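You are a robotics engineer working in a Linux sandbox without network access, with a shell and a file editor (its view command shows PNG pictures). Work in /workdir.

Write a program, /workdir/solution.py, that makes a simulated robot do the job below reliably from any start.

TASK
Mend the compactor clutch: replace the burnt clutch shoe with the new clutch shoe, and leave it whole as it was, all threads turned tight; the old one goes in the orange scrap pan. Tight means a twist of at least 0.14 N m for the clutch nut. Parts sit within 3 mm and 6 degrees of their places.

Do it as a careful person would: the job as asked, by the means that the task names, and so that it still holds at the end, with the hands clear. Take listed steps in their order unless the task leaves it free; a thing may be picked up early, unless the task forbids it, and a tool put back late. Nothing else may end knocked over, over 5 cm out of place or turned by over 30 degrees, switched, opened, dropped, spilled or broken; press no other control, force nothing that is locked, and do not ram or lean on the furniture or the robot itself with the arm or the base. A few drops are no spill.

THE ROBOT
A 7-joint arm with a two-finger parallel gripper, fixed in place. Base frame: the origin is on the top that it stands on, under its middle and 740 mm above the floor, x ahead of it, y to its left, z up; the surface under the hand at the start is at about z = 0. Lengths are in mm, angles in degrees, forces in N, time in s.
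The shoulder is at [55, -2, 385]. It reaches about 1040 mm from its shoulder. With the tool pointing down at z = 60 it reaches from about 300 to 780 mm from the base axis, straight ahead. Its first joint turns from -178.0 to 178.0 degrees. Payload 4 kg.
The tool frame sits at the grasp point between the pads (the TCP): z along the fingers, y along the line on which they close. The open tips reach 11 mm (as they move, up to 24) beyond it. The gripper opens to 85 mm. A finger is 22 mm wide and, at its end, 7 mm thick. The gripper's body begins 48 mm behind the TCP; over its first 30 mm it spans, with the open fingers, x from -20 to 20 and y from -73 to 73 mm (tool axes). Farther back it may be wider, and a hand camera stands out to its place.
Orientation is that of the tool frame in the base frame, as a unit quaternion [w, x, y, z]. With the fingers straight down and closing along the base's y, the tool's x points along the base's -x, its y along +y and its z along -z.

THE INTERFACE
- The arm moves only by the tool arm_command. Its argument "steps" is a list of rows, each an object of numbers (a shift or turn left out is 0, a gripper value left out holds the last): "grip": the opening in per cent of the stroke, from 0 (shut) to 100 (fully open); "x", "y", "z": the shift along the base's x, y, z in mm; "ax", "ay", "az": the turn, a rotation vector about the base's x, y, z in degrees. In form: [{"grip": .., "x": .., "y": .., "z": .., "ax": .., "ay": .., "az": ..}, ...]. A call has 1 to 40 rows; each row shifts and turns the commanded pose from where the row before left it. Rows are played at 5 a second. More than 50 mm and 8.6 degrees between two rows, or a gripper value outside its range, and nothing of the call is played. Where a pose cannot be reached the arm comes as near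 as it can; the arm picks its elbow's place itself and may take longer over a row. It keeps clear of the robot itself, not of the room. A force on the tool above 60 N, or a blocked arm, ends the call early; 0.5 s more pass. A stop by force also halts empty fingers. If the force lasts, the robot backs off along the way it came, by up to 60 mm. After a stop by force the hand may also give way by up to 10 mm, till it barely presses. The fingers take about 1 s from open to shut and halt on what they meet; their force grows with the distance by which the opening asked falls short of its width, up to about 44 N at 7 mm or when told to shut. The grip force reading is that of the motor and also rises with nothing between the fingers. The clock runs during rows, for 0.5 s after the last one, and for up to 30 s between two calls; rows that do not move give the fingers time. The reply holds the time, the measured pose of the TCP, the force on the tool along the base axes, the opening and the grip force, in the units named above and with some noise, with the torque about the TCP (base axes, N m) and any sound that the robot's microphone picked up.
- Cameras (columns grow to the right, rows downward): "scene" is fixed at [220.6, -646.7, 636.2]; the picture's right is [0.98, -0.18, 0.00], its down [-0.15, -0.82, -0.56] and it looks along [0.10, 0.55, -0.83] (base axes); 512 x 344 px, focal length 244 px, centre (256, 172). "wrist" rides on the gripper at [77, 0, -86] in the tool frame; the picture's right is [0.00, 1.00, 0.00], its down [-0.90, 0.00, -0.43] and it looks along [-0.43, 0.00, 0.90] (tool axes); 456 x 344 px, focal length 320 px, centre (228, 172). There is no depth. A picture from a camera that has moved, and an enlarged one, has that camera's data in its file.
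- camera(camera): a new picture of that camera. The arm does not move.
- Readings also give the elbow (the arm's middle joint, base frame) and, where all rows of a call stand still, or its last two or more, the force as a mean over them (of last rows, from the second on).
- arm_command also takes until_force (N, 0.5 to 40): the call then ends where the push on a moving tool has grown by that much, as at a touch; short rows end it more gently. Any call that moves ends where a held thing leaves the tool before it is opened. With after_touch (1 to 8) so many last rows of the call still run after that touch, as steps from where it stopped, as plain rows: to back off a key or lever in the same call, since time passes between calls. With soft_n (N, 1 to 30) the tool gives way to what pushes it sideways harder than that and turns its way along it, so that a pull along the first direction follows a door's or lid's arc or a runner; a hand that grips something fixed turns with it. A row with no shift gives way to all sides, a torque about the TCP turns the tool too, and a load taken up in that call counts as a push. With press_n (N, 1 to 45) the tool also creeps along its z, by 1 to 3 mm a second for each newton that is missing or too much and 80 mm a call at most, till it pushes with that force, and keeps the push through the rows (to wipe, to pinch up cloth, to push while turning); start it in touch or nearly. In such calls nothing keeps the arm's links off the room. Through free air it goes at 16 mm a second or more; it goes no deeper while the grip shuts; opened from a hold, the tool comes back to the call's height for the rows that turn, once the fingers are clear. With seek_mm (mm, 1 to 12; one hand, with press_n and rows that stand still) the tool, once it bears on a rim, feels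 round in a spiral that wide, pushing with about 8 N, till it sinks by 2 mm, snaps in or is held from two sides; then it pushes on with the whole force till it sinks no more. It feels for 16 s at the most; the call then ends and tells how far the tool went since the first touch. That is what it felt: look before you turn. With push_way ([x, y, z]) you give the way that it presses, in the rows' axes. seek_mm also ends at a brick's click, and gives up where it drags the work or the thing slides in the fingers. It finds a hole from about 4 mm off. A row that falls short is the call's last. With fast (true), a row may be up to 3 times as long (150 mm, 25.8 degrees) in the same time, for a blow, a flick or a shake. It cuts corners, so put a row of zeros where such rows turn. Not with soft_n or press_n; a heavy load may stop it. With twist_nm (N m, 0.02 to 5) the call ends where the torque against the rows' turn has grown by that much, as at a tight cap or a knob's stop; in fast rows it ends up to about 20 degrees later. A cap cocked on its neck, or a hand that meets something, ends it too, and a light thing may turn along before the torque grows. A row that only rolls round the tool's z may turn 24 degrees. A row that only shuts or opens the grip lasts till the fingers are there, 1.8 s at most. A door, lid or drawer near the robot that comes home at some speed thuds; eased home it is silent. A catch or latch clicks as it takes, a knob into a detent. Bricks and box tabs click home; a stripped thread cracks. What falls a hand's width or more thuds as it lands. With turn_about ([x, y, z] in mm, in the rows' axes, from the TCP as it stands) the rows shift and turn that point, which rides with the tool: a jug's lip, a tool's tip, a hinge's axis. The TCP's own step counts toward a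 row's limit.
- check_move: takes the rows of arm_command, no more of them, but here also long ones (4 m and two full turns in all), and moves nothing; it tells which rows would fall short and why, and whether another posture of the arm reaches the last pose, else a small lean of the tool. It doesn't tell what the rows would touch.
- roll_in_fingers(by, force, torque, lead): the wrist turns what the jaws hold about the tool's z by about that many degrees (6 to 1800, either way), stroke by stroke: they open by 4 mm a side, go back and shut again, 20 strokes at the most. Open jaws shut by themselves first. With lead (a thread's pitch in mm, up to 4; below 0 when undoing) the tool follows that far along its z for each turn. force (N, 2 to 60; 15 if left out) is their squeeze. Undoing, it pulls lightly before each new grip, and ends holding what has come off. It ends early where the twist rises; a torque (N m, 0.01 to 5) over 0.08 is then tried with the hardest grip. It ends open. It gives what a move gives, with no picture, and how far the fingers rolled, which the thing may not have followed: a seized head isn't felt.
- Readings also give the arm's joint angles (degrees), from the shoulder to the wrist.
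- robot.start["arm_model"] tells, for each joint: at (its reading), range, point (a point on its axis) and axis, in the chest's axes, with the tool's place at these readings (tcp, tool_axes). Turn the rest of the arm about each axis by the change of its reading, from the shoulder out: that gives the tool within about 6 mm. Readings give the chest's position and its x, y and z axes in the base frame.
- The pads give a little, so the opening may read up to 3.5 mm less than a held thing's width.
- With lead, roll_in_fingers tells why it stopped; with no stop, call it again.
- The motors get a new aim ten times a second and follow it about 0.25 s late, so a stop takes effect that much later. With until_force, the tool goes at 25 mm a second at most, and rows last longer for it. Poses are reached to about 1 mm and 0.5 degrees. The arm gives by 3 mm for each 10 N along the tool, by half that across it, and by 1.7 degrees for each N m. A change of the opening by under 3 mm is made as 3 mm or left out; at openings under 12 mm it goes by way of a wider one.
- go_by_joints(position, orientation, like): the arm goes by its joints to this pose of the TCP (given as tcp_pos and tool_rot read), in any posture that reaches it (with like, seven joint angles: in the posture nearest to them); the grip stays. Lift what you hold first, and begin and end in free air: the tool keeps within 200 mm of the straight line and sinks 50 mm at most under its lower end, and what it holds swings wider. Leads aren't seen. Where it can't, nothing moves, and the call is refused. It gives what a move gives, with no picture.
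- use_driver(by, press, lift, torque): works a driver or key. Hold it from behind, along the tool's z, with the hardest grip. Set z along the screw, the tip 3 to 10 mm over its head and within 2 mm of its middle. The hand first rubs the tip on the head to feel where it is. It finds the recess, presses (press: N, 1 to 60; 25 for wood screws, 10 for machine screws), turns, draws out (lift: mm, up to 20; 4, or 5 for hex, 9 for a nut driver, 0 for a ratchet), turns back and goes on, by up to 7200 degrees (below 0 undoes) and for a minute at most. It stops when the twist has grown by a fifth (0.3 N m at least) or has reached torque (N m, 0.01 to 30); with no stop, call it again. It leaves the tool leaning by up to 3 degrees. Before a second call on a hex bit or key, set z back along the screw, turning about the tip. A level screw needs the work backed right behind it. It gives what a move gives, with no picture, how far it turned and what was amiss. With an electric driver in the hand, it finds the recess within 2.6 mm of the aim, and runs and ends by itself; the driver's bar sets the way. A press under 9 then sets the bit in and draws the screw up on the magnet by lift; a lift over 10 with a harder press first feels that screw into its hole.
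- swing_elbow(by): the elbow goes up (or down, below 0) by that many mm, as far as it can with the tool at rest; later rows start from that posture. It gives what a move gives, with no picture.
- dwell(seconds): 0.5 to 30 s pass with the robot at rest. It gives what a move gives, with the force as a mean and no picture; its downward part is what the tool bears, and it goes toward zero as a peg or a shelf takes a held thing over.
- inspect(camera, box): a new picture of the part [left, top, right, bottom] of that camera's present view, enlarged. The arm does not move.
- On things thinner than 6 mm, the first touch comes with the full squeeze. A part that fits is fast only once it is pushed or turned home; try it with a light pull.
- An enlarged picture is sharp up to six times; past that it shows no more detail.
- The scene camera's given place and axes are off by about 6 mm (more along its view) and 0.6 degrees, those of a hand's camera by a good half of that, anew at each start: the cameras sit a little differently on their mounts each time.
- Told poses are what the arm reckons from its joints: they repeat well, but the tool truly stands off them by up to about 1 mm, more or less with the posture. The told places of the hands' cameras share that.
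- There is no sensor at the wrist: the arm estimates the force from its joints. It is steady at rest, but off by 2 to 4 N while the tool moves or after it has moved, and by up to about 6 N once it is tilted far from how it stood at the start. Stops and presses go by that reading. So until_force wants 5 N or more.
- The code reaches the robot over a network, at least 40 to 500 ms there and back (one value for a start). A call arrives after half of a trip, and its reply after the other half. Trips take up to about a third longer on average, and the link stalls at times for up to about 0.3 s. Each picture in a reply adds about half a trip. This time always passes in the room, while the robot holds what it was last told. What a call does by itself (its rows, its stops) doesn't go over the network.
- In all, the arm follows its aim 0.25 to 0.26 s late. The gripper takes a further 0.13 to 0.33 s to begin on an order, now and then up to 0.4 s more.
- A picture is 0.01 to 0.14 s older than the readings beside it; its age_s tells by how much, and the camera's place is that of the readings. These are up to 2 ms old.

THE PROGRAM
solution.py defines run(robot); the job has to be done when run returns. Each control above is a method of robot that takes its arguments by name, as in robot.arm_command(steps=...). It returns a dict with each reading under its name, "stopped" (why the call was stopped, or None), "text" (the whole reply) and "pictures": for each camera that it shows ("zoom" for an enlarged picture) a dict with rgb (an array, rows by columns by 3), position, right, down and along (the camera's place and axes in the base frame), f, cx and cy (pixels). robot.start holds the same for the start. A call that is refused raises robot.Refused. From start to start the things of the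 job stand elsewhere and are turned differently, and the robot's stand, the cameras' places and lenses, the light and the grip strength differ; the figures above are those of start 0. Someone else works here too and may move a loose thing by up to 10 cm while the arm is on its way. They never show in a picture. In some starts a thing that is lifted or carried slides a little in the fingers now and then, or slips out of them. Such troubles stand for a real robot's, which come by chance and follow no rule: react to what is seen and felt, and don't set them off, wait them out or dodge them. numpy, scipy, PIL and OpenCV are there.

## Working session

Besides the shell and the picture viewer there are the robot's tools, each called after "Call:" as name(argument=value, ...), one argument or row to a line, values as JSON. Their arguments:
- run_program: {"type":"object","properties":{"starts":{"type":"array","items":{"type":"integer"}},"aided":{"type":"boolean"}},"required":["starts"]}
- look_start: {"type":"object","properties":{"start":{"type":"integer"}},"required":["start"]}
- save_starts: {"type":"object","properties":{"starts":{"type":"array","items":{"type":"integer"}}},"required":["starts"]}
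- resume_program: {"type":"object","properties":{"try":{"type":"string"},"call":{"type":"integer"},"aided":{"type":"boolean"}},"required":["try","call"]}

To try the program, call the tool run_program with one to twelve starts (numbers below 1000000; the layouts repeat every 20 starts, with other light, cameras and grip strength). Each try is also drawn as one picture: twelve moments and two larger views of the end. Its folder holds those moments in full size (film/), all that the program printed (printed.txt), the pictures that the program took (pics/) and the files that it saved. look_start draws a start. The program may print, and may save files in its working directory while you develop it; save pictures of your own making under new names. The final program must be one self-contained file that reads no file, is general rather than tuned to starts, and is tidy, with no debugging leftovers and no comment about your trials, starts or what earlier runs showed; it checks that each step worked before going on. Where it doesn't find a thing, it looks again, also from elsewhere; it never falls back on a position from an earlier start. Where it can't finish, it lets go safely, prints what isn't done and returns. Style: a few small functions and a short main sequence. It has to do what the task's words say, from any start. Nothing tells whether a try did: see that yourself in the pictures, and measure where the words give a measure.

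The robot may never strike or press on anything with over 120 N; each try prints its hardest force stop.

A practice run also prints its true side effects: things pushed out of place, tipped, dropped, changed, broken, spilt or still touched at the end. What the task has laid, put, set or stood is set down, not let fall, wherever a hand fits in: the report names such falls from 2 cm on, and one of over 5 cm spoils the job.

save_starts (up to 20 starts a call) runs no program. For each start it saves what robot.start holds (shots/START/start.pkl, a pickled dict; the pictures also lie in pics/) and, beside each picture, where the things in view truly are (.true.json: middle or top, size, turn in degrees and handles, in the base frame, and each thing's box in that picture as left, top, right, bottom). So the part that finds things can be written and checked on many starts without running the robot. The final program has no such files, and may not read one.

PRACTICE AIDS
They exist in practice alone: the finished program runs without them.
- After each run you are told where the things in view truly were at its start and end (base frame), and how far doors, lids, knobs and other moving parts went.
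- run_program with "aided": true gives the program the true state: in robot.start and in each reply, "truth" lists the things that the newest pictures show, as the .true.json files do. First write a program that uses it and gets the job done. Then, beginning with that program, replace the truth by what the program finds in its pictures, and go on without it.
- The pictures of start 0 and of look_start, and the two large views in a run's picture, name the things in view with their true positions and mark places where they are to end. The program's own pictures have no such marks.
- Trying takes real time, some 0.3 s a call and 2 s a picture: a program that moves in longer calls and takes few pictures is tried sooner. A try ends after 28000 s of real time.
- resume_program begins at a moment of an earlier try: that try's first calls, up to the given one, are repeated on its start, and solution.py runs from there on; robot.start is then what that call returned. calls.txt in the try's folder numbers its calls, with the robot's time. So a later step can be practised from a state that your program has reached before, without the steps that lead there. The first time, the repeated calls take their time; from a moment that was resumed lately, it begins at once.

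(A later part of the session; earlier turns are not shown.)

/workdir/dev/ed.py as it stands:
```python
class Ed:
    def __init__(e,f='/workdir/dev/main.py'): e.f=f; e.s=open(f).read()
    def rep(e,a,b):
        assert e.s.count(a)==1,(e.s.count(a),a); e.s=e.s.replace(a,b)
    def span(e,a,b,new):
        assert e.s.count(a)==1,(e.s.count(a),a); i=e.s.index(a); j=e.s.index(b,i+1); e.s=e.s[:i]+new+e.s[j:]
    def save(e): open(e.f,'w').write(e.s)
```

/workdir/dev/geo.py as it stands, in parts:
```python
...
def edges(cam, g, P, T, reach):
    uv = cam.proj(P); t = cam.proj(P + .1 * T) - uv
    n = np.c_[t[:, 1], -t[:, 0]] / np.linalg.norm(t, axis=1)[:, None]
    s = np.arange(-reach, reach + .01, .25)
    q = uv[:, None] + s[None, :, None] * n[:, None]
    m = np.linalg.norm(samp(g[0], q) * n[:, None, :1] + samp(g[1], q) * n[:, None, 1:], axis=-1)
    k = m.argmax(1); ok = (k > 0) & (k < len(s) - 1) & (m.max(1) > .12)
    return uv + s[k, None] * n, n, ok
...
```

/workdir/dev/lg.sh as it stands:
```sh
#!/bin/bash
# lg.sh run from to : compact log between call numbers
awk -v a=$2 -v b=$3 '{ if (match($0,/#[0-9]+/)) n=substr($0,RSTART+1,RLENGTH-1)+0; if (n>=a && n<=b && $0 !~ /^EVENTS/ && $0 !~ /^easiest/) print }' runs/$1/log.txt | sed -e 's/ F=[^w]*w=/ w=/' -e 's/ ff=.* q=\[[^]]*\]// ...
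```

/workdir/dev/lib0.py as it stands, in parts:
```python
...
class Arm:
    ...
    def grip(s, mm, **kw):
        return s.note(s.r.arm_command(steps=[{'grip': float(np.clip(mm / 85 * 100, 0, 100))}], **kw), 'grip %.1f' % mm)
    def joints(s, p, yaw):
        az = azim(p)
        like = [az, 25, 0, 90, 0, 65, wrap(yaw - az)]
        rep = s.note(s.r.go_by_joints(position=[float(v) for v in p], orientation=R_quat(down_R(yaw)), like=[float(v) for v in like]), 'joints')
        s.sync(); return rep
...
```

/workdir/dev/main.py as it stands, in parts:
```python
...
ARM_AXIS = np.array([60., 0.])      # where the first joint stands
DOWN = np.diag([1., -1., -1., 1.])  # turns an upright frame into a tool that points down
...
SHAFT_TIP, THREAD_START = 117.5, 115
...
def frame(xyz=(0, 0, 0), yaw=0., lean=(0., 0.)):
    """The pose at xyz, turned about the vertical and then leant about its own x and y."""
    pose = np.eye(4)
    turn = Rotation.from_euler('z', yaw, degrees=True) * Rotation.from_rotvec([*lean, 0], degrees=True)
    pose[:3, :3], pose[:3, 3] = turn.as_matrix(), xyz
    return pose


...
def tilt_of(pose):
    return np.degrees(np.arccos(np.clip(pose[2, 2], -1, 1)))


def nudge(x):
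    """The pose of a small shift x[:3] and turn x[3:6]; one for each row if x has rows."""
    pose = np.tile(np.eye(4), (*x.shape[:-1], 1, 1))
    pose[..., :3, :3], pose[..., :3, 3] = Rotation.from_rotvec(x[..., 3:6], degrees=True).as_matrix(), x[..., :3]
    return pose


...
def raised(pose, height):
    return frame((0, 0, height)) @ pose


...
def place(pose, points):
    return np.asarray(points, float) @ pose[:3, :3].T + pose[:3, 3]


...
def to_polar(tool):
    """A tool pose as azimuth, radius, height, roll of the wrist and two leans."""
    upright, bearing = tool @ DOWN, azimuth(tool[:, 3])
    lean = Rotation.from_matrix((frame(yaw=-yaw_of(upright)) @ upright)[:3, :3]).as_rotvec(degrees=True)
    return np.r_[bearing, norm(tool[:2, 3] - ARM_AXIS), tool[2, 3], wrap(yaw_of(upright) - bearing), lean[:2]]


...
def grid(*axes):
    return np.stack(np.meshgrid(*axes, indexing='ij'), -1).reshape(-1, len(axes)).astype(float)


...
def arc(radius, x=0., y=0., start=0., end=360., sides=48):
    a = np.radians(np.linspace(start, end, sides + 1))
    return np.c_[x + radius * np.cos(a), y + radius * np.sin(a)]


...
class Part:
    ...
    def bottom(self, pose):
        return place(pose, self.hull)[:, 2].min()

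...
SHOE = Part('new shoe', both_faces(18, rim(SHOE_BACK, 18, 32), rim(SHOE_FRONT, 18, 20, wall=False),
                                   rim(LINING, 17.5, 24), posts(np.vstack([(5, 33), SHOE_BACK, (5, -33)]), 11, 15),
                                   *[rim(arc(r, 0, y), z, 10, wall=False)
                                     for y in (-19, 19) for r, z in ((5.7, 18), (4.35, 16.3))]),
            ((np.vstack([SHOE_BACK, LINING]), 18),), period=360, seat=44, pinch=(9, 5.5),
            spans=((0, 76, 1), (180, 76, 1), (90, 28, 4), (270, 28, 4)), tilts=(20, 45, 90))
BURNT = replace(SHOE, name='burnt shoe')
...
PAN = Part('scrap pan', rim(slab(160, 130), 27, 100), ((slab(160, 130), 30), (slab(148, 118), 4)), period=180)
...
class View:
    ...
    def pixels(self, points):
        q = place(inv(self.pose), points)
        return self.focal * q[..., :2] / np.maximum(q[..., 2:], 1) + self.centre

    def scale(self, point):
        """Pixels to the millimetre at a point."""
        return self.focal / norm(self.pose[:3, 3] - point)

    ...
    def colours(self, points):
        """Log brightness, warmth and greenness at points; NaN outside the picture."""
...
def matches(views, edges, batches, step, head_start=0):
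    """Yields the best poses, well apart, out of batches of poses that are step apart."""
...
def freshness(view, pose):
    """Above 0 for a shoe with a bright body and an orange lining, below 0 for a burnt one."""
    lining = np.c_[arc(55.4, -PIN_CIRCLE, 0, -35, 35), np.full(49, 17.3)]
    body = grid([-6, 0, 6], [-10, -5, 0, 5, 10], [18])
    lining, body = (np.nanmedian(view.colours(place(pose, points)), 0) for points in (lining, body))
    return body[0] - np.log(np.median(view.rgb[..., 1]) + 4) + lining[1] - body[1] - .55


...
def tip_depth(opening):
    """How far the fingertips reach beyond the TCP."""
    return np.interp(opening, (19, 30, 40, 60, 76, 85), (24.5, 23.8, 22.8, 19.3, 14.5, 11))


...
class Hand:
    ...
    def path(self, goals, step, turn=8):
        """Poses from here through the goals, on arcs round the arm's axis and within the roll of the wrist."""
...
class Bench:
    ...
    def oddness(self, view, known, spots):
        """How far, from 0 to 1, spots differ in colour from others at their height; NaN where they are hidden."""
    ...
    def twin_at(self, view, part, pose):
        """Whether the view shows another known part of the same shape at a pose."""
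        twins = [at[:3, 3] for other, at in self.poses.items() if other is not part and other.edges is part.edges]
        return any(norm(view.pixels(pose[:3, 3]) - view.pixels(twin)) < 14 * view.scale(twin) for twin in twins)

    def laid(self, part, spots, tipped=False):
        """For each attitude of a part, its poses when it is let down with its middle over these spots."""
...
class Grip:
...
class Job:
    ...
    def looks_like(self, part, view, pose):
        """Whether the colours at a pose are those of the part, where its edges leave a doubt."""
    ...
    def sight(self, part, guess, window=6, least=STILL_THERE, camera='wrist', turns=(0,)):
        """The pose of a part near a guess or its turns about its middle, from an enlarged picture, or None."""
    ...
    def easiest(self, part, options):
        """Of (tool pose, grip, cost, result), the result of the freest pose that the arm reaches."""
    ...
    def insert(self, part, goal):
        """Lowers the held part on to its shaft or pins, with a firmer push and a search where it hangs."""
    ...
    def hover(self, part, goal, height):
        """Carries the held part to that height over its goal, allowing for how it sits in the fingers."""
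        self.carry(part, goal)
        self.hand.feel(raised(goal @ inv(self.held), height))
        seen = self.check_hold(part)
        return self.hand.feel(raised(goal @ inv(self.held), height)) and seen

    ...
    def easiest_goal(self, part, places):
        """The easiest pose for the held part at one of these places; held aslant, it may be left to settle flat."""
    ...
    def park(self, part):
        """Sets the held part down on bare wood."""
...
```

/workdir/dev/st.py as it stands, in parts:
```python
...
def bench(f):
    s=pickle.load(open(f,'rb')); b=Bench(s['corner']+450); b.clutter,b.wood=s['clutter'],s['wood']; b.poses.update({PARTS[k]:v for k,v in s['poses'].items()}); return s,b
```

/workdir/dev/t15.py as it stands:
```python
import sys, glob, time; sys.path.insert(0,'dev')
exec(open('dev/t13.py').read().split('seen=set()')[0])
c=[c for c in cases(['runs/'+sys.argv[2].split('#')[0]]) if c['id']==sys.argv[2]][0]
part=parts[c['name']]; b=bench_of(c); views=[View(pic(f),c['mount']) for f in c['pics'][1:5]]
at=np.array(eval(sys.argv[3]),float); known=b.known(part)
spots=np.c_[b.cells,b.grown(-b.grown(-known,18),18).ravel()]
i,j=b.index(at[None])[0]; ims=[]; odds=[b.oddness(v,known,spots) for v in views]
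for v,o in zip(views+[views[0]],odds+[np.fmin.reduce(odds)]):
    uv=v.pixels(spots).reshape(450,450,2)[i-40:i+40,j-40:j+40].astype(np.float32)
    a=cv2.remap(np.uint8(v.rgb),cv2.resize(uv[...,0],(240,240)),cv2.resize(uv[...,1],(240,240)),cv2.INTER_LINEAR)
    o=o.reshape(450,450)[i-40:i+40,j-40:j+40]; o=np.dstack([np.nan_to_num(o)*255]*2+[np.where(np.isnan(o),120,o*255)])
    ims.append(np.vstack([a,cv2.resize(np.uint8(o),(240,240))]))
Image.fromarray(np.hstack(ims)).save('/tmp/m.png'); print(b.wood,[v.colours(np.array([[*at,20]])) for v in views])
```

View /tmp/m.png

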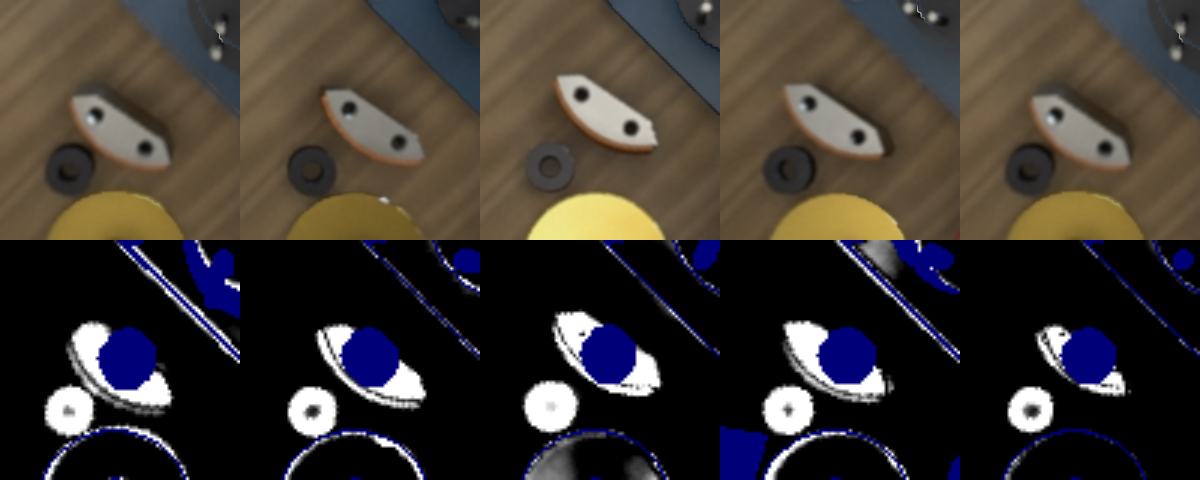

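```bash
cd /workdir; dev/lg.sh 032_start21 232 290 150 | grep -v "arm_" | grep -v "score 0.[0-2]"; dev/lg.sh 032_start21 167 176 170;  grep -A7 "^pick new shoe" runs/032_start33/log.txt | grep -v check | sed -e 's/ F=[^w]*w=/ w=/' -e 's/ ff=.* q=\[[^]]*\]//' | cut -c1-150 | grep -E "grip|STOP|see" | head -40; python dev/t17.py main 032_start33#293 032_start21#167
```

```text
DROP burnt shoe #233 r95 z15 t13 [{'name': 'burnt clutch shoe', 'centre': [472.0, 333.0, 15.0], 'size': [28.0, 76.0, 18.0], 'yaw': 26.0, 'tilt': 13, '
LOST in scrap it slipped out of the fingers
search burnt shoe
 #288 see burnt shoe [468.1 336.4 -4.3] y29 t8.2 d=[-4.1 -0.2 -4.3] score 0.59 fresh -1.19 TRUE [472.0, 333.0, 15.0] foot -3.0 y26.0 t13
pick burnt shoe
 grip [ 4. 0. 33.4] y-90 t0.0 28 40 False 6.0
 #167 tumble burnt shoe [595.3 204.8 18.5] t91 guess [595.5 203. 21.7] score 0.68 TRUE [596.0, 204.0, 14.0] t90
pick burnt shoe
 grip [-8.7 0. 17.1] y180 t50.0 76 85 False 11.0
 #169 arm_ t=462 [481.3, 189.2, 300.5] roll=-23 lean=[ 5. -40.6] w=85.2 
 #170 arm_ t=464 [481.3, 188.4, 154.7] roll=-23 lean=[ 4.7 -40.9] w=85.2 
 #171 arm_ t=465 [480.9, 188.5, 154.6] roll=-23 lean=[ 4.6 -40.8] w=85.2 
 #172 see burnt shoe [603.6 204.8 21.4] y177 t90.7 d=[-0.7 -0.2 -1.3] score 0.76 fresh -1.49 TRUE [596.0, 204.0, 14.0] foot -3.0 y93.0 t90
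 #173 arm_* t=471 [555.3, 195.1, 63.9] roll=-19 lean=[ 7.3 -40.3] w=85.2 
 #174 see burnt shoe [604.5 205.3 19.5] y178 t90.7 d=[-0.5 0.1 1.3] score 0.82 fresh -1.47 TRUE [596.0, 204.0, 14.0] foot -3.0 y93.0 t90
 #175 arm_* t=474 [585.7, 203.2, 29.3] roll=-20 lean=[ 5.8 -40.6] w=85.2 STOP:stopped in row 11: touch 
LOST in pick something is in the way of the fingers
search burnt shoe
 #176 arm_ t=478 [585.7, 203.7, 154.7] roll=-20 lean=[ 5.8 -40.6] w=85.2 
  grip [ 1.  0. 18.] y0 t0.0 76 85 True 0.0
  #239 see new shoe [ 268.9 -215.6    0.1] y98 t0.0 d=[ 0.3 -0.3  0.1] score 0.89 fresh 1.29 TRUE [268.0, -210.0, 9.0] foot 0.0 y98.0 t0
  grip [ 8.8  0.  20.2] y0 t35.0 76 85 False 9.5
  #298 see new shoe [ 275.2 -300.4   20.4] y5 t89.3 d=[1.2 0.5 1.4] score 0.73 fresh 0.27 TRUE [265.0, -300.0, 24.0] foot 10.0 y28.0 t90
    #299 arm_* t=647 [193.4, -313.4, 74.3] roll=73 lean=[  0.8 -54.2] w=85.2 STOP:stopped in row 33: touch 
  grip [ 8.8  0.  20.2] y0 t35.0 76 85 False 9.5
  #346 see new shoe [ 275.9 -299.7   18.5] y4 t89.1 d=[2.6 1.  1.5] score 0.69 fresh 0.25 TRUE [265.0, -300.0, 24.0] foot 10.0 y28.0 t90
    #347 arm_* t=730 [193.6, -316.3, 77.4] roll=72 lean=[  3.8 -53.5] w=85.2 STOP:stopped in row 28: touch 
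  grip [ 8.8  0.  20.2] y0 t35.0 76 85 False 9.5
  #374 see new shoe [ 275.4 -300.    19.5] y4 t89.3 d=[2.3 0.6 2.4] score 0.70 fresh 0.23 TRUE [265.0, -300.0, 24.0] foot 10.0 y28.0 t90
    #375 arm_* t=790 [192.7, -316.1, 74.5] roll=72 lean=[  3.1 -53.9] w=85.6 STOP:stopped in row 29: touch 
  grip [ 8.8 -0.  20.2] y180 t35.0 76 85 False 9.5
  #402 see new shoe [ 279.7 -299.1   16.1] y6 t89.7 d=[6.  1.1 0.8] score 0.50 fresh 0.30 TRUE [265.0, -300.0, 24.0] foot 10.0 y28.0 t90
  grip [ 8.8  0.  20.2] y0 t35.0 76 85 False 9.5
  #429 see new shoe [ 276.2 -300.    18.4] y5 t88.8 d=[2.  0.9 1.3] score 0.73 fresh 0.22 TRUE [265.0, -300.0, 24.0] foot 10.0 y28.0 t90
    #430 arm_* t=925 [194.5, -314.0, 74.7] roll=72 lean=[  1.1 -53.7] w=85.2 STOP:stopped in row 33: touch ['the forearm leant on something, up to 13 
  grip [ 8.8 -0.  20.2] y180 t35.0 76 85 False 9.5
  #457 see new shoe [ 275.8 -299.7   19.1] y5 t89.4 d=[2.7 0.8 2.8] score 0.69 fresh 0.20 TRUE [265.0, -300.0, 24.0] foot 10.0 y28.0 t90
  grip [ 8.8  0.  20.2] y0 t35.0 76 85 False 9.5
  #484 see new shoe [ 275.3 -300.2   19.7] y5 t88.9 d=[1.4 0.7 1.4] score 0.69 fresh 0.26 TRUE [265.0, -300.0, 24.0] foot 10.0 y28.0 t90
    #485 arm_* t=1062 [195.0, -313.4, 75.3] roll=72 lean=[  0.8 -54. ] w=85.6 STOP:stopped in row 33: touch ['the forearm leant on something, up to 19
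  grip [ 8.8 -0.  20.2] y180 t35.0 76 85 False 9.5
  #512 see new shoe [ 275.5 -299.9   19.3] y5 t89.3 d=[2.3 0.8 2.6] score 0.67 fresh 0.26 TRUE [265.0, -300.0, 24.0] foot 10.0 y28.0 t90
  grip [ 8.8  0.  20.2] y0 t35.0 76 85 False 9.5
  #539 see new shoe [ 275.8 -299.9   19.1] y4 t89.2 d=[2.6 0.8 3.3] score 0.68 fresh 0.23 TRUE [265.0, -300.0, 24.0] foot 10.0 y28.0 t90
    #540 arm_* t=1196 [193.4, -316.7, 76.9] roll=72 lean=[  3.5 -53.7] w=85.6 STOP:stopped in row 29: touch 
  grip [ 8.8 -0.  20.2] y180 t35.0 76 85 False 9.5
  #567 see new shoe [ 275.3 -300.2   19.3] y5 t89.2 d=[1.9 0.2 1.2] score 0.60 fresh 0.28 TRUE [265.0, -300.0, 24.0] foot 10.0 y28.0 t90
  grip [ 8.8  0.  20.2] y0 t35.0 76 85 False 9.5
  #594 see new shoe [ 276.4 -300.    17.5] y5 t87.4 d=[3.  0.1 1.1] score 0.66 fresh 0.24 TRUE [265.0, -300.0, 24.0] foot 10.0 y28.0 t90
    #595 arm_* t=1332 [193.3, -315.5, 74.4] roll=72 lean=[  2.4 -52.7] w=85.6 STOP:stopped in row 31: touch 
032_start33#293 0.583202 [0.61, 0.61, 0.68, 0.81]
032_start21#167 0.6981217 [0.32, 0.18, 0.18, 0.17]
```

View /tmp/m.png

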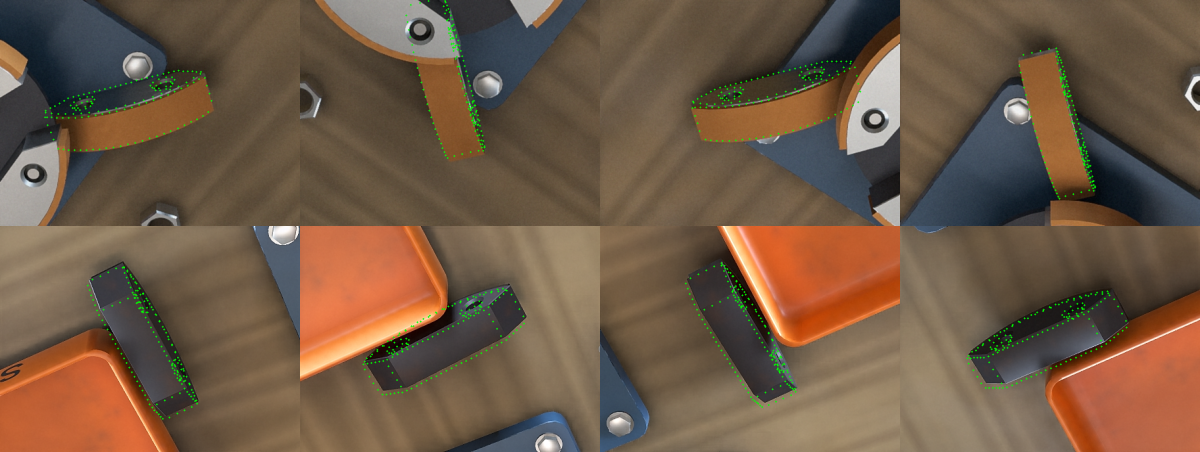

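```bash
cd /workdir; python - <<'EOF'
import sys; sys.path.insert(0,'/workdir/dev')
from ed import Ed
e=Ed()
# hidden spots
e.rep("    def oddness(self, view, known, spots):\n        \"\"\"How far, from 0 to 1, spots differ in colour from others at their height; NaN where they are hidden.\"\"\"",
      "    def oddness(self, view, known, spots, low):\n        \"\"\"How far, from 0 to 1, spots differ in colour from others at their height; NaN behind things over low.\"\"\"")
e.rep("for z in range(1, 130, 4):","for z in np.arange(low, 130, 4):")
e.rep("self.oddness(view, known, spots) for view in views]).mean(0) ** 2","self.oddness(view, known, spots, part.radius / 2) for view in views]).mean(0) ** 2")
# looks_like moves to the bench
e.span("    def looks_like(self","    def sight(self","")
e.span("    def twin_at(","    def laid(",'''    def looks_like(self, part, view, pose):
        """Whether the colours at a pose are those of the part and no twin lies there, where edges leave a doubt."""
        if part is PAN:
            floor = place(pose, grid(np.arange(-60, 61, 15), np.arange(-45, 46, 15), [4]))
            return (view.colours(floor)[:, 1:] > self.wood + (.35, -.55)).all(1).mean() > .25
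        if part not in (SHOE, BURNT):
            return True
        twins = [at[:3, 3] for other, at in self.poses.items() if other is not part and other.edges is part.edges]
        if any(norm(view.pixels(pose[:3, 3]) - view.pixels(twin)) < 14 * view.scale(twin) for twin in twins):
            return False
        return tilt_of(pose) > 25 or freshness(view, pose) * (1 if part is SHOE else -1) > -.2

''')
e.rep('''        return matches(views, part.edges[::2], self.laid(part, spots, tipped), part.step, promise)
''','''        return (pose for pose in matches(views, part.edges[::2], self.laid(part, spots, tipped), part.step, promise)
                if part is not PAN or any(self.looks_like(part, view, pose) for view in views))
''')
e.rep("if score < least or not self.looks_like(part, view, pose):","if score < least or self.bench and not self.bench.looks_like(part, view, pose):")
e.rep("and self.looks_like(part, views[0], pose):","and self.bench.looks_like(part, views[0], pose):")
# wrist
e.rep("    wrist = np.c_[arc(45, sides=16), np.full(17, -78)]\n","    wrist = [(x, y, z) for x, y in arc(45, sides=16) for z in (-78, -180, -260)]\n")
e.rep("Points under the fingers, the body and the camera, and","Points on the fingers, the body, the camera and the wrist, and")
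# grips
e.rep('''            yield Grip(tool, width, min(width + slack, 85), square, cost)
''','''            yield Grip(tool, width, min(width + slack, 85), square, cost)
    if part in (SHOE, BURNT):
        for side, turn in product((-90, 90), repeat=2):
            yield Grip(frame(part.middle, 0, (0, side)) @ frame((0, 0, tip_depth(18) - 4), turn) @ DOWN, 18, 30, False, 17)
''')
e.rep('''    """All ways to take a part: squarely, or pitched about the line of the fingers, higher up and with less room."""''',
'''    """All ways to take a part: squarely, or pitched, higher up and with less room; a shoe also by its two faces."""''')
e.span("    cramped = max(330","class Job:",'''    wrist = place(tool, (0, 0, -310)) - (*ARM_AXIS, 385)
    cramped = max(330 - radius, 0) / 40
    folded, stretched = max(262 - norm(wrist[:2]), 0) / 8, max(norm(wrist) - 670, 0) / 15
    return (cramped + folded ** 2 + stretched ** 2 + (1 + 3 * cramped) * abs(roll) / 180 + 5 * (abs(roll) > 165)
            + (norm(lean) / 30) ** 4)


''')
e.rep("return grip.cost + later + 3 * repeats","return grip.cost + min(later, 8) + 3 * repeats")
e.span("    def easiest_goal(","    def park(",'''    def easiest_goal(self, part, places, level=False):
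        """The easiest pose for the held part at these places: level, else a little aslant, else as it hangs."""
        ways = [(frame(), 0)]
        if not level:
            ways += [(nudge(np.r_[0, 0, 0, tilt * self.grip.tool[:3, 1]]), abs(tilt) * part.radius / 250 + 4 * self.grip.square)
                     for tilt in (-20, 20, -40, 40)] + [(inv(self.grip.tool @ DOWN), 25)]
        options = []
        for way, cost in ways:
            for goal in places @ raised(way, -part.bottom(way)):
                tool = goal @ inv(self.held)
                options.append((tool, self.grip, cost + abs(to_polar(tool)[3] - self.hand.joints[6]) / 120, goal))
        return self.easiest(part, options)

''')
e.rep('''        start = raised(self.seats[nut], THREAD_START - nut.seat)
        start = self.easiest_goal(nut, [start @ frame(yaw=turn) for turn in range(0, 360, 15)])
        if not (self.grip.square and self.hover(nut, start, 10) and self.insert(nut, start)):
''','''        if not self.grip.square:
            return False
        start = raised(self.seats[nut], THREAD_START - nut.seat)
        start = self.easiest_goal(nut, [start @ frame(yaw=turn) for turn in range(0, 360, 15)], level=True)
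        if not (self.hover(nut, start, 10) and self.insert(nut, start)):
''')
e.save()
EOF
sed -i 's/b.oddness(v,known,spots)/b.oddness(v,known,spots,part.radius\/2)/' dev/t15.py
(python dev/t14.py main 032 > /tmp/a.txt &  python dev/t13.py main 032 -c > /tmp/b.txt; wait); cut -c1-110 /tmp/a.txt | grep -v "t[0-9]* \*"; cat /tmp/b.txt | grep -v "t [0-9.]* \(0f* *\)*$"
```

```text
233.01999163627625
032_start23#29 new shoe [ 197.4 -203.9   -5. ] t 0.0 0f 0f -Traceback (most recent call last):
  File "/workdir/dev/t13.py", line 20, in <module>
    if c['name']=='scrap pan': pan=frame((*c['at'][:2],0),c['yaw'])
                                   ~~~~~^^^^^^^^^^^^^^^^^^^^^^^^^^^
  File "/workdir/dev/main.py", line 49, in frame
    turn = Rotation.from_euler('z', yaw, degrees=True) * Rotation.from_rotvec([*lean, 0], degrees=True)
           ~~~~~~~~~~~~~~~~~~~~~~~~~~~~~~~~~~~~~~~~~~~~^~~~~~~~~~~~~~~~~~~~~~~~~~~~~~~~~~~~~~~~~~~~~~~~
  File "scipy/spatial/transform/_rotation.pyx", line 2692, in scipy.spatial.transform._rotation.Rotation.__mul__
  File "scipy/spatial/transform/_rotation.pyx", line 870, in scipy.spatial.transform._rotation.Rotation.__init__
ValueError: Found zero norm quaternions in `quat`.
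```

```bash
cd /workdir; grep -n "def looks_like\|def easiest_goal\|folded\|level=True" dev/main.py; sed -i "s/pan=frame((\*c\['at'\]\[:2\],0),c\['yaw'\])/pan=frame((*c['at'][:2],0),c['yaw'] or 0)/" dev/t13.py; cut -c1-100 /tmp/a.txt | awk '{print $1,$2,$3,$4,$5,$6}' | grep -vc '\*'; python dev/t13.py main 032 -c 2>&1 | grep -v "t [0-9.]* \(0f* *\)*$"
```

```text
651:    def looks_like(self, part, view, pose):
731:    folded, stretched = max(262 - norm(wrist[:2]), 0) / 8, max(norm(wrist) - 670, 0) / 15
732:    return (cramped + folded ** 2 + stretched ** 2 + (1 + 3 * cramped) * abs(roll) / 180 + 5 * (abs(roll) > 165)
995:    def easiest_goal(self, part, places, level=False):
1058:        start = self.easiest_goal(nut, [start @ frame(yaw=turn) for turn in range(0, 360, 15)], level=True)
1
032_start23#29 new shoe [ 197.4 -203.9   -5. ] t 0.0 0f 0f -
032_start27#27 scrap pan [ 182.6 -198.3    0. ] t 0.0 - 0
032_start29#27 scrap pan [ 186.7 -195.5    0.8] t 3.3 - 0
032_start34#27 scrap pan [  75.3 -231.8   -5.8] t 0.0 - 0 0
032_start37#27 scrap pan [443.8 598.5  -4. ] t 0.0 - 0
032_start37#29 new shoe [509.3 358.4   2.7] t 0.0 0f - 0f
032_start38#228 new shoe [195.8 -93.9  -1.8] t 3.3 1f
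032_start39#27 scrap pan [733.3 110.2  -1.3] t 0.0 - 0
S scrap pan 29 first 24 top2 24 top4 24
S new shoe 43 first 41 top2 41 top4 41
nut 7 first 7 top2 7 top4 7
washer 8 first 8 top2 8 top4 8
new shoe 7 first 6 top2 7 top4 7
burnt shoe 3 first 3 top2 3 top4 3
drum 5 first 5 top2 5 top4 5
keeper plate 9 first 9 top2 9 top4 9
scrap pan 1 first 1 top2 1 top4 1
time 88.30160808563232
```

```bash
cd /workdir; ls; ls dev; wc -l dev/main.py; cat dev/build.sh; cat dev/spy.py; cat dev/drop.py
```

```text
dev
pics
runs
shots
solution.py
start0
a.png
build.sh
case.py
cases.py
collect.py
corr0.pkl
drop.py
e1.py
ed.py
g1.py
g2.py
g3.py
g4.py
geo.py
lg.sh
lib0.py
low.py
m0.png
m1.png
m2.png
m3.png
main.py
main_v1.py
main_v2.py
mont.py
mount.pkl
mount2.pkl
post.py
proto.py
rbuild.sh
resume.py
see.py
slips.py
spy.py
st.py
t1.py
t10.py
t11.py
t12.py
t13.py
t14.py
t15.py
t16.py
t17.py
t18.py
t19.py
t2.py
t3.py
t4.py
t5.py
t6.py
t7.py
t8.py
t9.py
tilts.py
ut.py
x_collect.py
1114 dev/main.py
#!/bin/bash
# build.sh [drop probability] [parts]
cd /workdir
( cat dev/main.py dev/spy.py; echo "_PD = ${1:-0}; _WHICH = '${2:-nut washer drum keeper plate new shoe burnt shoe}'"; cat dev/drop.py ) > solution.py
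python -c "import solution"


# ======== development logging
import sys as _sys, time as _time, pickle as _pickle, traceback as _tb
np.set_printoptions(precision=1, suppress=True, linewidth=220)
_LOG = None; _EV = []; _TRUTH = [None]; _N = [0]; _CALLS = [0]
def _log(*a): print(*a, file=_LOG)
_NAMES = {'nut': 'clutch nut', 'washer': 'thick clutch washer', 'keeper plate': 'shoe keeper plate', 'drum': 'clutch drum', 'new shoe': 'clutch shoe', 'burnt shoe': 'burnt clutch shoe', 'scrap pan': 'orange scrap pan'}
def _ps(p): return '%s y%.0f t%.1f' % (p[:3, 3], yaw_of(p), tilt_of(p))
class _Spy:
    def __init__(s, r): s._r = r; s.start = r.start; s.Refused = r.Refused
    def __getattr__(s, name):
        def call(**kw):
            _N[0] += 1
            rep = _HOOK(s._r, name, kw) if _HOOK else None
            if rep is None: rep = getattr(s._r, name)(**kw); _CALLS[0] += 1
            _N[0] = _CALLS[0]
            if name == 'go_by_joints' and _N[0] > 20: _EV.append('#%d straighten' % _N[0])
            if rep.get('truth'): _TRUTH[0] = rep['truth']
            if 'tcp_pos' in rep:
                T = frame(rep['tcp_pos']); T[:3, :3] = Rotation.from_quat(np.roll(rep['tool_rot'], -1)).as_matrix(); P = to_polar(T)
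                known = ('clock','tcp_pos','tool_rot','force','torque','grip_width','finger_force','joint angles','elbow','chest','joints allow','mean force','stopped')
                extra = [l for l in rep['text'].split('\n') if not l.startswith(known) and l != rep['stopped']]
                st = (rep['stopped'] or '').replace("the force on the tool changed by as much as was asked; the commanded pose now lies on the row's line, as far along as the tool got", 'touch')
                _log('    #%d %s%s t=%.0f %s roll=%.0f lean=%s F=%s w=%.1f ff=%.0f q=%s %s %s' % (_N[0], name[:4], '*' if 'until_force' in kw else '', rep['clock'], rep['tcp_pos'], P[3], P[4:], rep['force'], rep['grip_width'], rep['finger_force'], np.round(rep['joint angles']).astype(int), 'STOP:' + st if st else '', extra or ''))
                if 'left the tool' in st: _EV.append('#%d SLIP z=%.0f' % (_N[0], rep['tcp_pos'][2]))
                elif st and not st.endswith('touch') and 'come off' not in st and 'torque asked' not in st: _EV.append('#%d STOP %s z=%.0f' % (_N[0], st[:50], rep['tcp_pos'][2]))
                if any('reach' in l or 'heard' in l and 'thud' not in l for l in extra): _EV.append('#%d %s' % (_N[0], ' '.join(l[:40] for l in extra if 'heard' in l or 'reach' in l)))
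            elif name == 'check_move' and 'short' in rep['text']: _log('    #%d check' % _N[0], rep['text'][:150])
            return rep
        return call
_HOOK = None
_measure = measure
def measure(view, part, guess, window, *a, **k):
    pose, score = _measure(view, part, guess, window, *a, **k)
    tr = ''
    if _TRUTH[0]:
        L = sorted((t for t in _TRUTH[0] if t['name'] == _NAMES.get(part.name) and 'centre' in t), key=lambda t: norm(np.array(t['centre']) - pose[:3, 3]))
        if L: tr = 'TRUE %s foot %s y%s t%s' % (L[0]['centre'], L[0]['foot_top_z'][0], L[0]['yaw'], L[0]['tilt'])
    _log('  #%d see %s %s d=%s score %.2f %s %s' % (_N[0], part.name, _ps(pose), (pose - guess)[:3, 3], score, 'fresh %.2f' % freshness(view, pose) if part in (SHOE, BURNT) else '', tr))
    if .38 < score < .62:
        _pickle.dump((np.uint8(view.rgb), view.pose, view.focal, view.centre, part.name, guess, window, pose, score), open('low%03d.pkl' % _N[0], 'wb'))
    return pose, score
_tumble = tumble
def tumble(views, part, guess):
    pose, score = _tumble(views, part, guess); tr = ''
    L = [t for t in _TRUTH[0] or [] if t['name'] == _NAMES.get(part.name) and 'centre' in t]
    if L: tr = 'TRUE %s t%s' % (L[0]['centre'], L[0]['tilt'])
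    _log('  #%d tumble %s %s t%.0f guess %s score %.2f %s' % (_N[0], part.name, place(pose, part.middle), tilt_of(pose), place(guess, part.middle), score, tr)); _EV.append('#%d tumble %.2f' % (_N[0], score))
    return pose, score
def _wrap(cls, name):
    f = getattr(cls, name)
    def g(self, *a, **k):
        arg = a[0].name if a and isinstance(a[0], Part) else ''
        _log('%s %s' % (name, arg))
        if name == 'calibrate': self.hand._cal = 1
        n0 = _N[0]
        try: r = f(self, *a, **k)
        except Lost as e:
            _log('LOST in', name, e); raise
        if name == 'search' and getattr(self, '_surveyed', 0): _EV.append('#%d found %s +%d t%.0f' % (n0, arg, _N[0] - n0, tilt_of(self.poses[a[0]])))
        if name == 'survey':
            self._surveyed = 1
            o = self.bench.obstacles(); cv2.imwrite('map.png', cv2.applyColorMap(np.uint8(np.clip(np.sqrt(o) * 18, 0, 255)), cv2.COLORMAP_TURBO)[::-1, ::-1])
        if name == 'calibrate': _log('  mount', self.hand.mount.round(2).tolist(), 'base', _ps(self.poses[BASE]))
        if name == 'easiest' and isinstance(r, Grip):
            _log('  grip', _ps(r.tool @ DOWN), r.width, r.opening, r.square, r.cost)
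            if r.cost: _EV.append('#%d %s grip w%d o%d t%.0f c%.1f' % (_N[0], arg, r.width, r.opening, tilt_of(r.tool @ DOWN), r.cost))
        if name == 'check_hold':
            d = self.grip.tool @ self.held; _log('  hold', _ps(d), r)
            if not r or norm(d[:3, 3]) > 3 or tilt_of(d) > 2: _EV.append('#%d %s hold %s %s' % (_N[0], arg, _ps(d), r))
        if name in ('lower', 'insert'):
            gap = (self.hand.pose @ self.held)[2, 3] - a[1][2, 3]; _log('  lowered gap %.1f' % gap, r)
            if not r or gap > 1.8: _EV.append('#%d %s %s %.1f' % (_N[0], arg, name, gap))
        return r
    g.__name__ = name; setattr(cls, name, g)
for _n in 'find_clutch calibrate survey search pick park scrap fit screw_on easiest check_hold lower insert find_burnt_shoe withdraw'.split(): _wrap(Job, _n)
_run = run
_print = print
def print(*a, **k):
    if 'file' in k or not (': it slipped' in a[0] or a[0].startswith('The clutch')): _print(*a, **k)
def run(robot):
    global _LOG
    _LOG = open('log.txt', 'w', buffering=1); t = _time.process_time()
    try: _run(_Spy(robot))
    except Exception: _tb.print_exc(file=_LOG); print(_tb.format_exc()[-500:])
    _log('EVENTS', '; '.join(_EV)); print('; '.join(_EV)[:700], 'cpu %.0f' % (_time.process_time() - t))


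# ======== forced drops (development)
import random as _random, base64 as _b64
_P_DROP = float(_PD); _RNG = _random.Random(); _JOB = [None]; _DROPS = []
_init = Job.__init__
def _init2(self, robot): _init(self, robot); _JOB[0] = self
Job.__init__ = _init2
_STEP = [None]
_bring = Job.bring
def _bring2(self, part, put): _STEP[0] = (part.name, put.__name__); return _bring(self, part, put)
Job.bring = _bring2
def _state(job):
    h = job.hand
    return dict(mount=h.mount, first_pose=h.first_pose, first={k: (v.pose, v.focal, v.centre, v.size) for k, v in h.first_views.items()},
                clutter=job.bench.clutter, wood=job.bench.wood, corner=job.bench.corner, poses={p.name: v for p, v in job.poses.items()},
                seats={p.name: v for p, v in job.seats.items()}, step=_STEP[0], call=_CALLS[0])
_search = Job.search
def _search2(self, part):
    if getattr(self, '_surveyed', 0):
        _pickle.dump(_state(self), open('state%03d.pkl' % _CALLS[0], 'wb'))
    return _search(self, part)
Job.search = _search2
def _HOOK(r, name, kw):
    job = _JOB[0]
    if name != 'arm_command' or not job or not job.hand.gripped or 'until_force' in kw or 'press_n' in kw: return
    rows = kw['steps']; way = sum(np.hypot(q.get('x', 0), q.get('y', 0)) for q in rows)
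    if way < 60 or job.load.name not in _WHICH or _RNG.random() > _P_DROP or sum(d == _STEP[0] for d in _DROPS) >= 2: return
    _DROPS.append(_STEP[0])
    k = _RNG.randrange(-1, len(rows) - 1); rows = [dict(q) for q in rows[:min(k + 4, 39)]]
    if k < 0: rows.insert(0, {}); k = 0
    rows[k]['grip'] = min((job.hand.gripped + 8) / .85, 100)
    r.arm_command(steps=rows); rep = r.arm_command(steps=[{'grip': 0}]); _CALLS[0] += 4
    T = [t for c in ('scene', 'wrist') for t in r.camera(camera=c).get('truth', []) if t['name'] == _NAMES[job.load.name] and 'centre' in t]
    c = job.poses[BASE][:2, 3]; T = [t for t in T if not (job.load is SHOE and abs(t['centre'][2] - 53) < 1 and t['tilt'] < 1)]
    msg = 'DROP %s #%d ' % (job.load.name, _CALLS[0]) + ('r%.0f z%.0f t%d' % (norm(T[0]['centre'][:2] - c), T[0]['centre'][2], T[0]['tilt']) if T else 'unseen')
    _log(msg, T[:1]); _EV.append(msg)
    return rep
```

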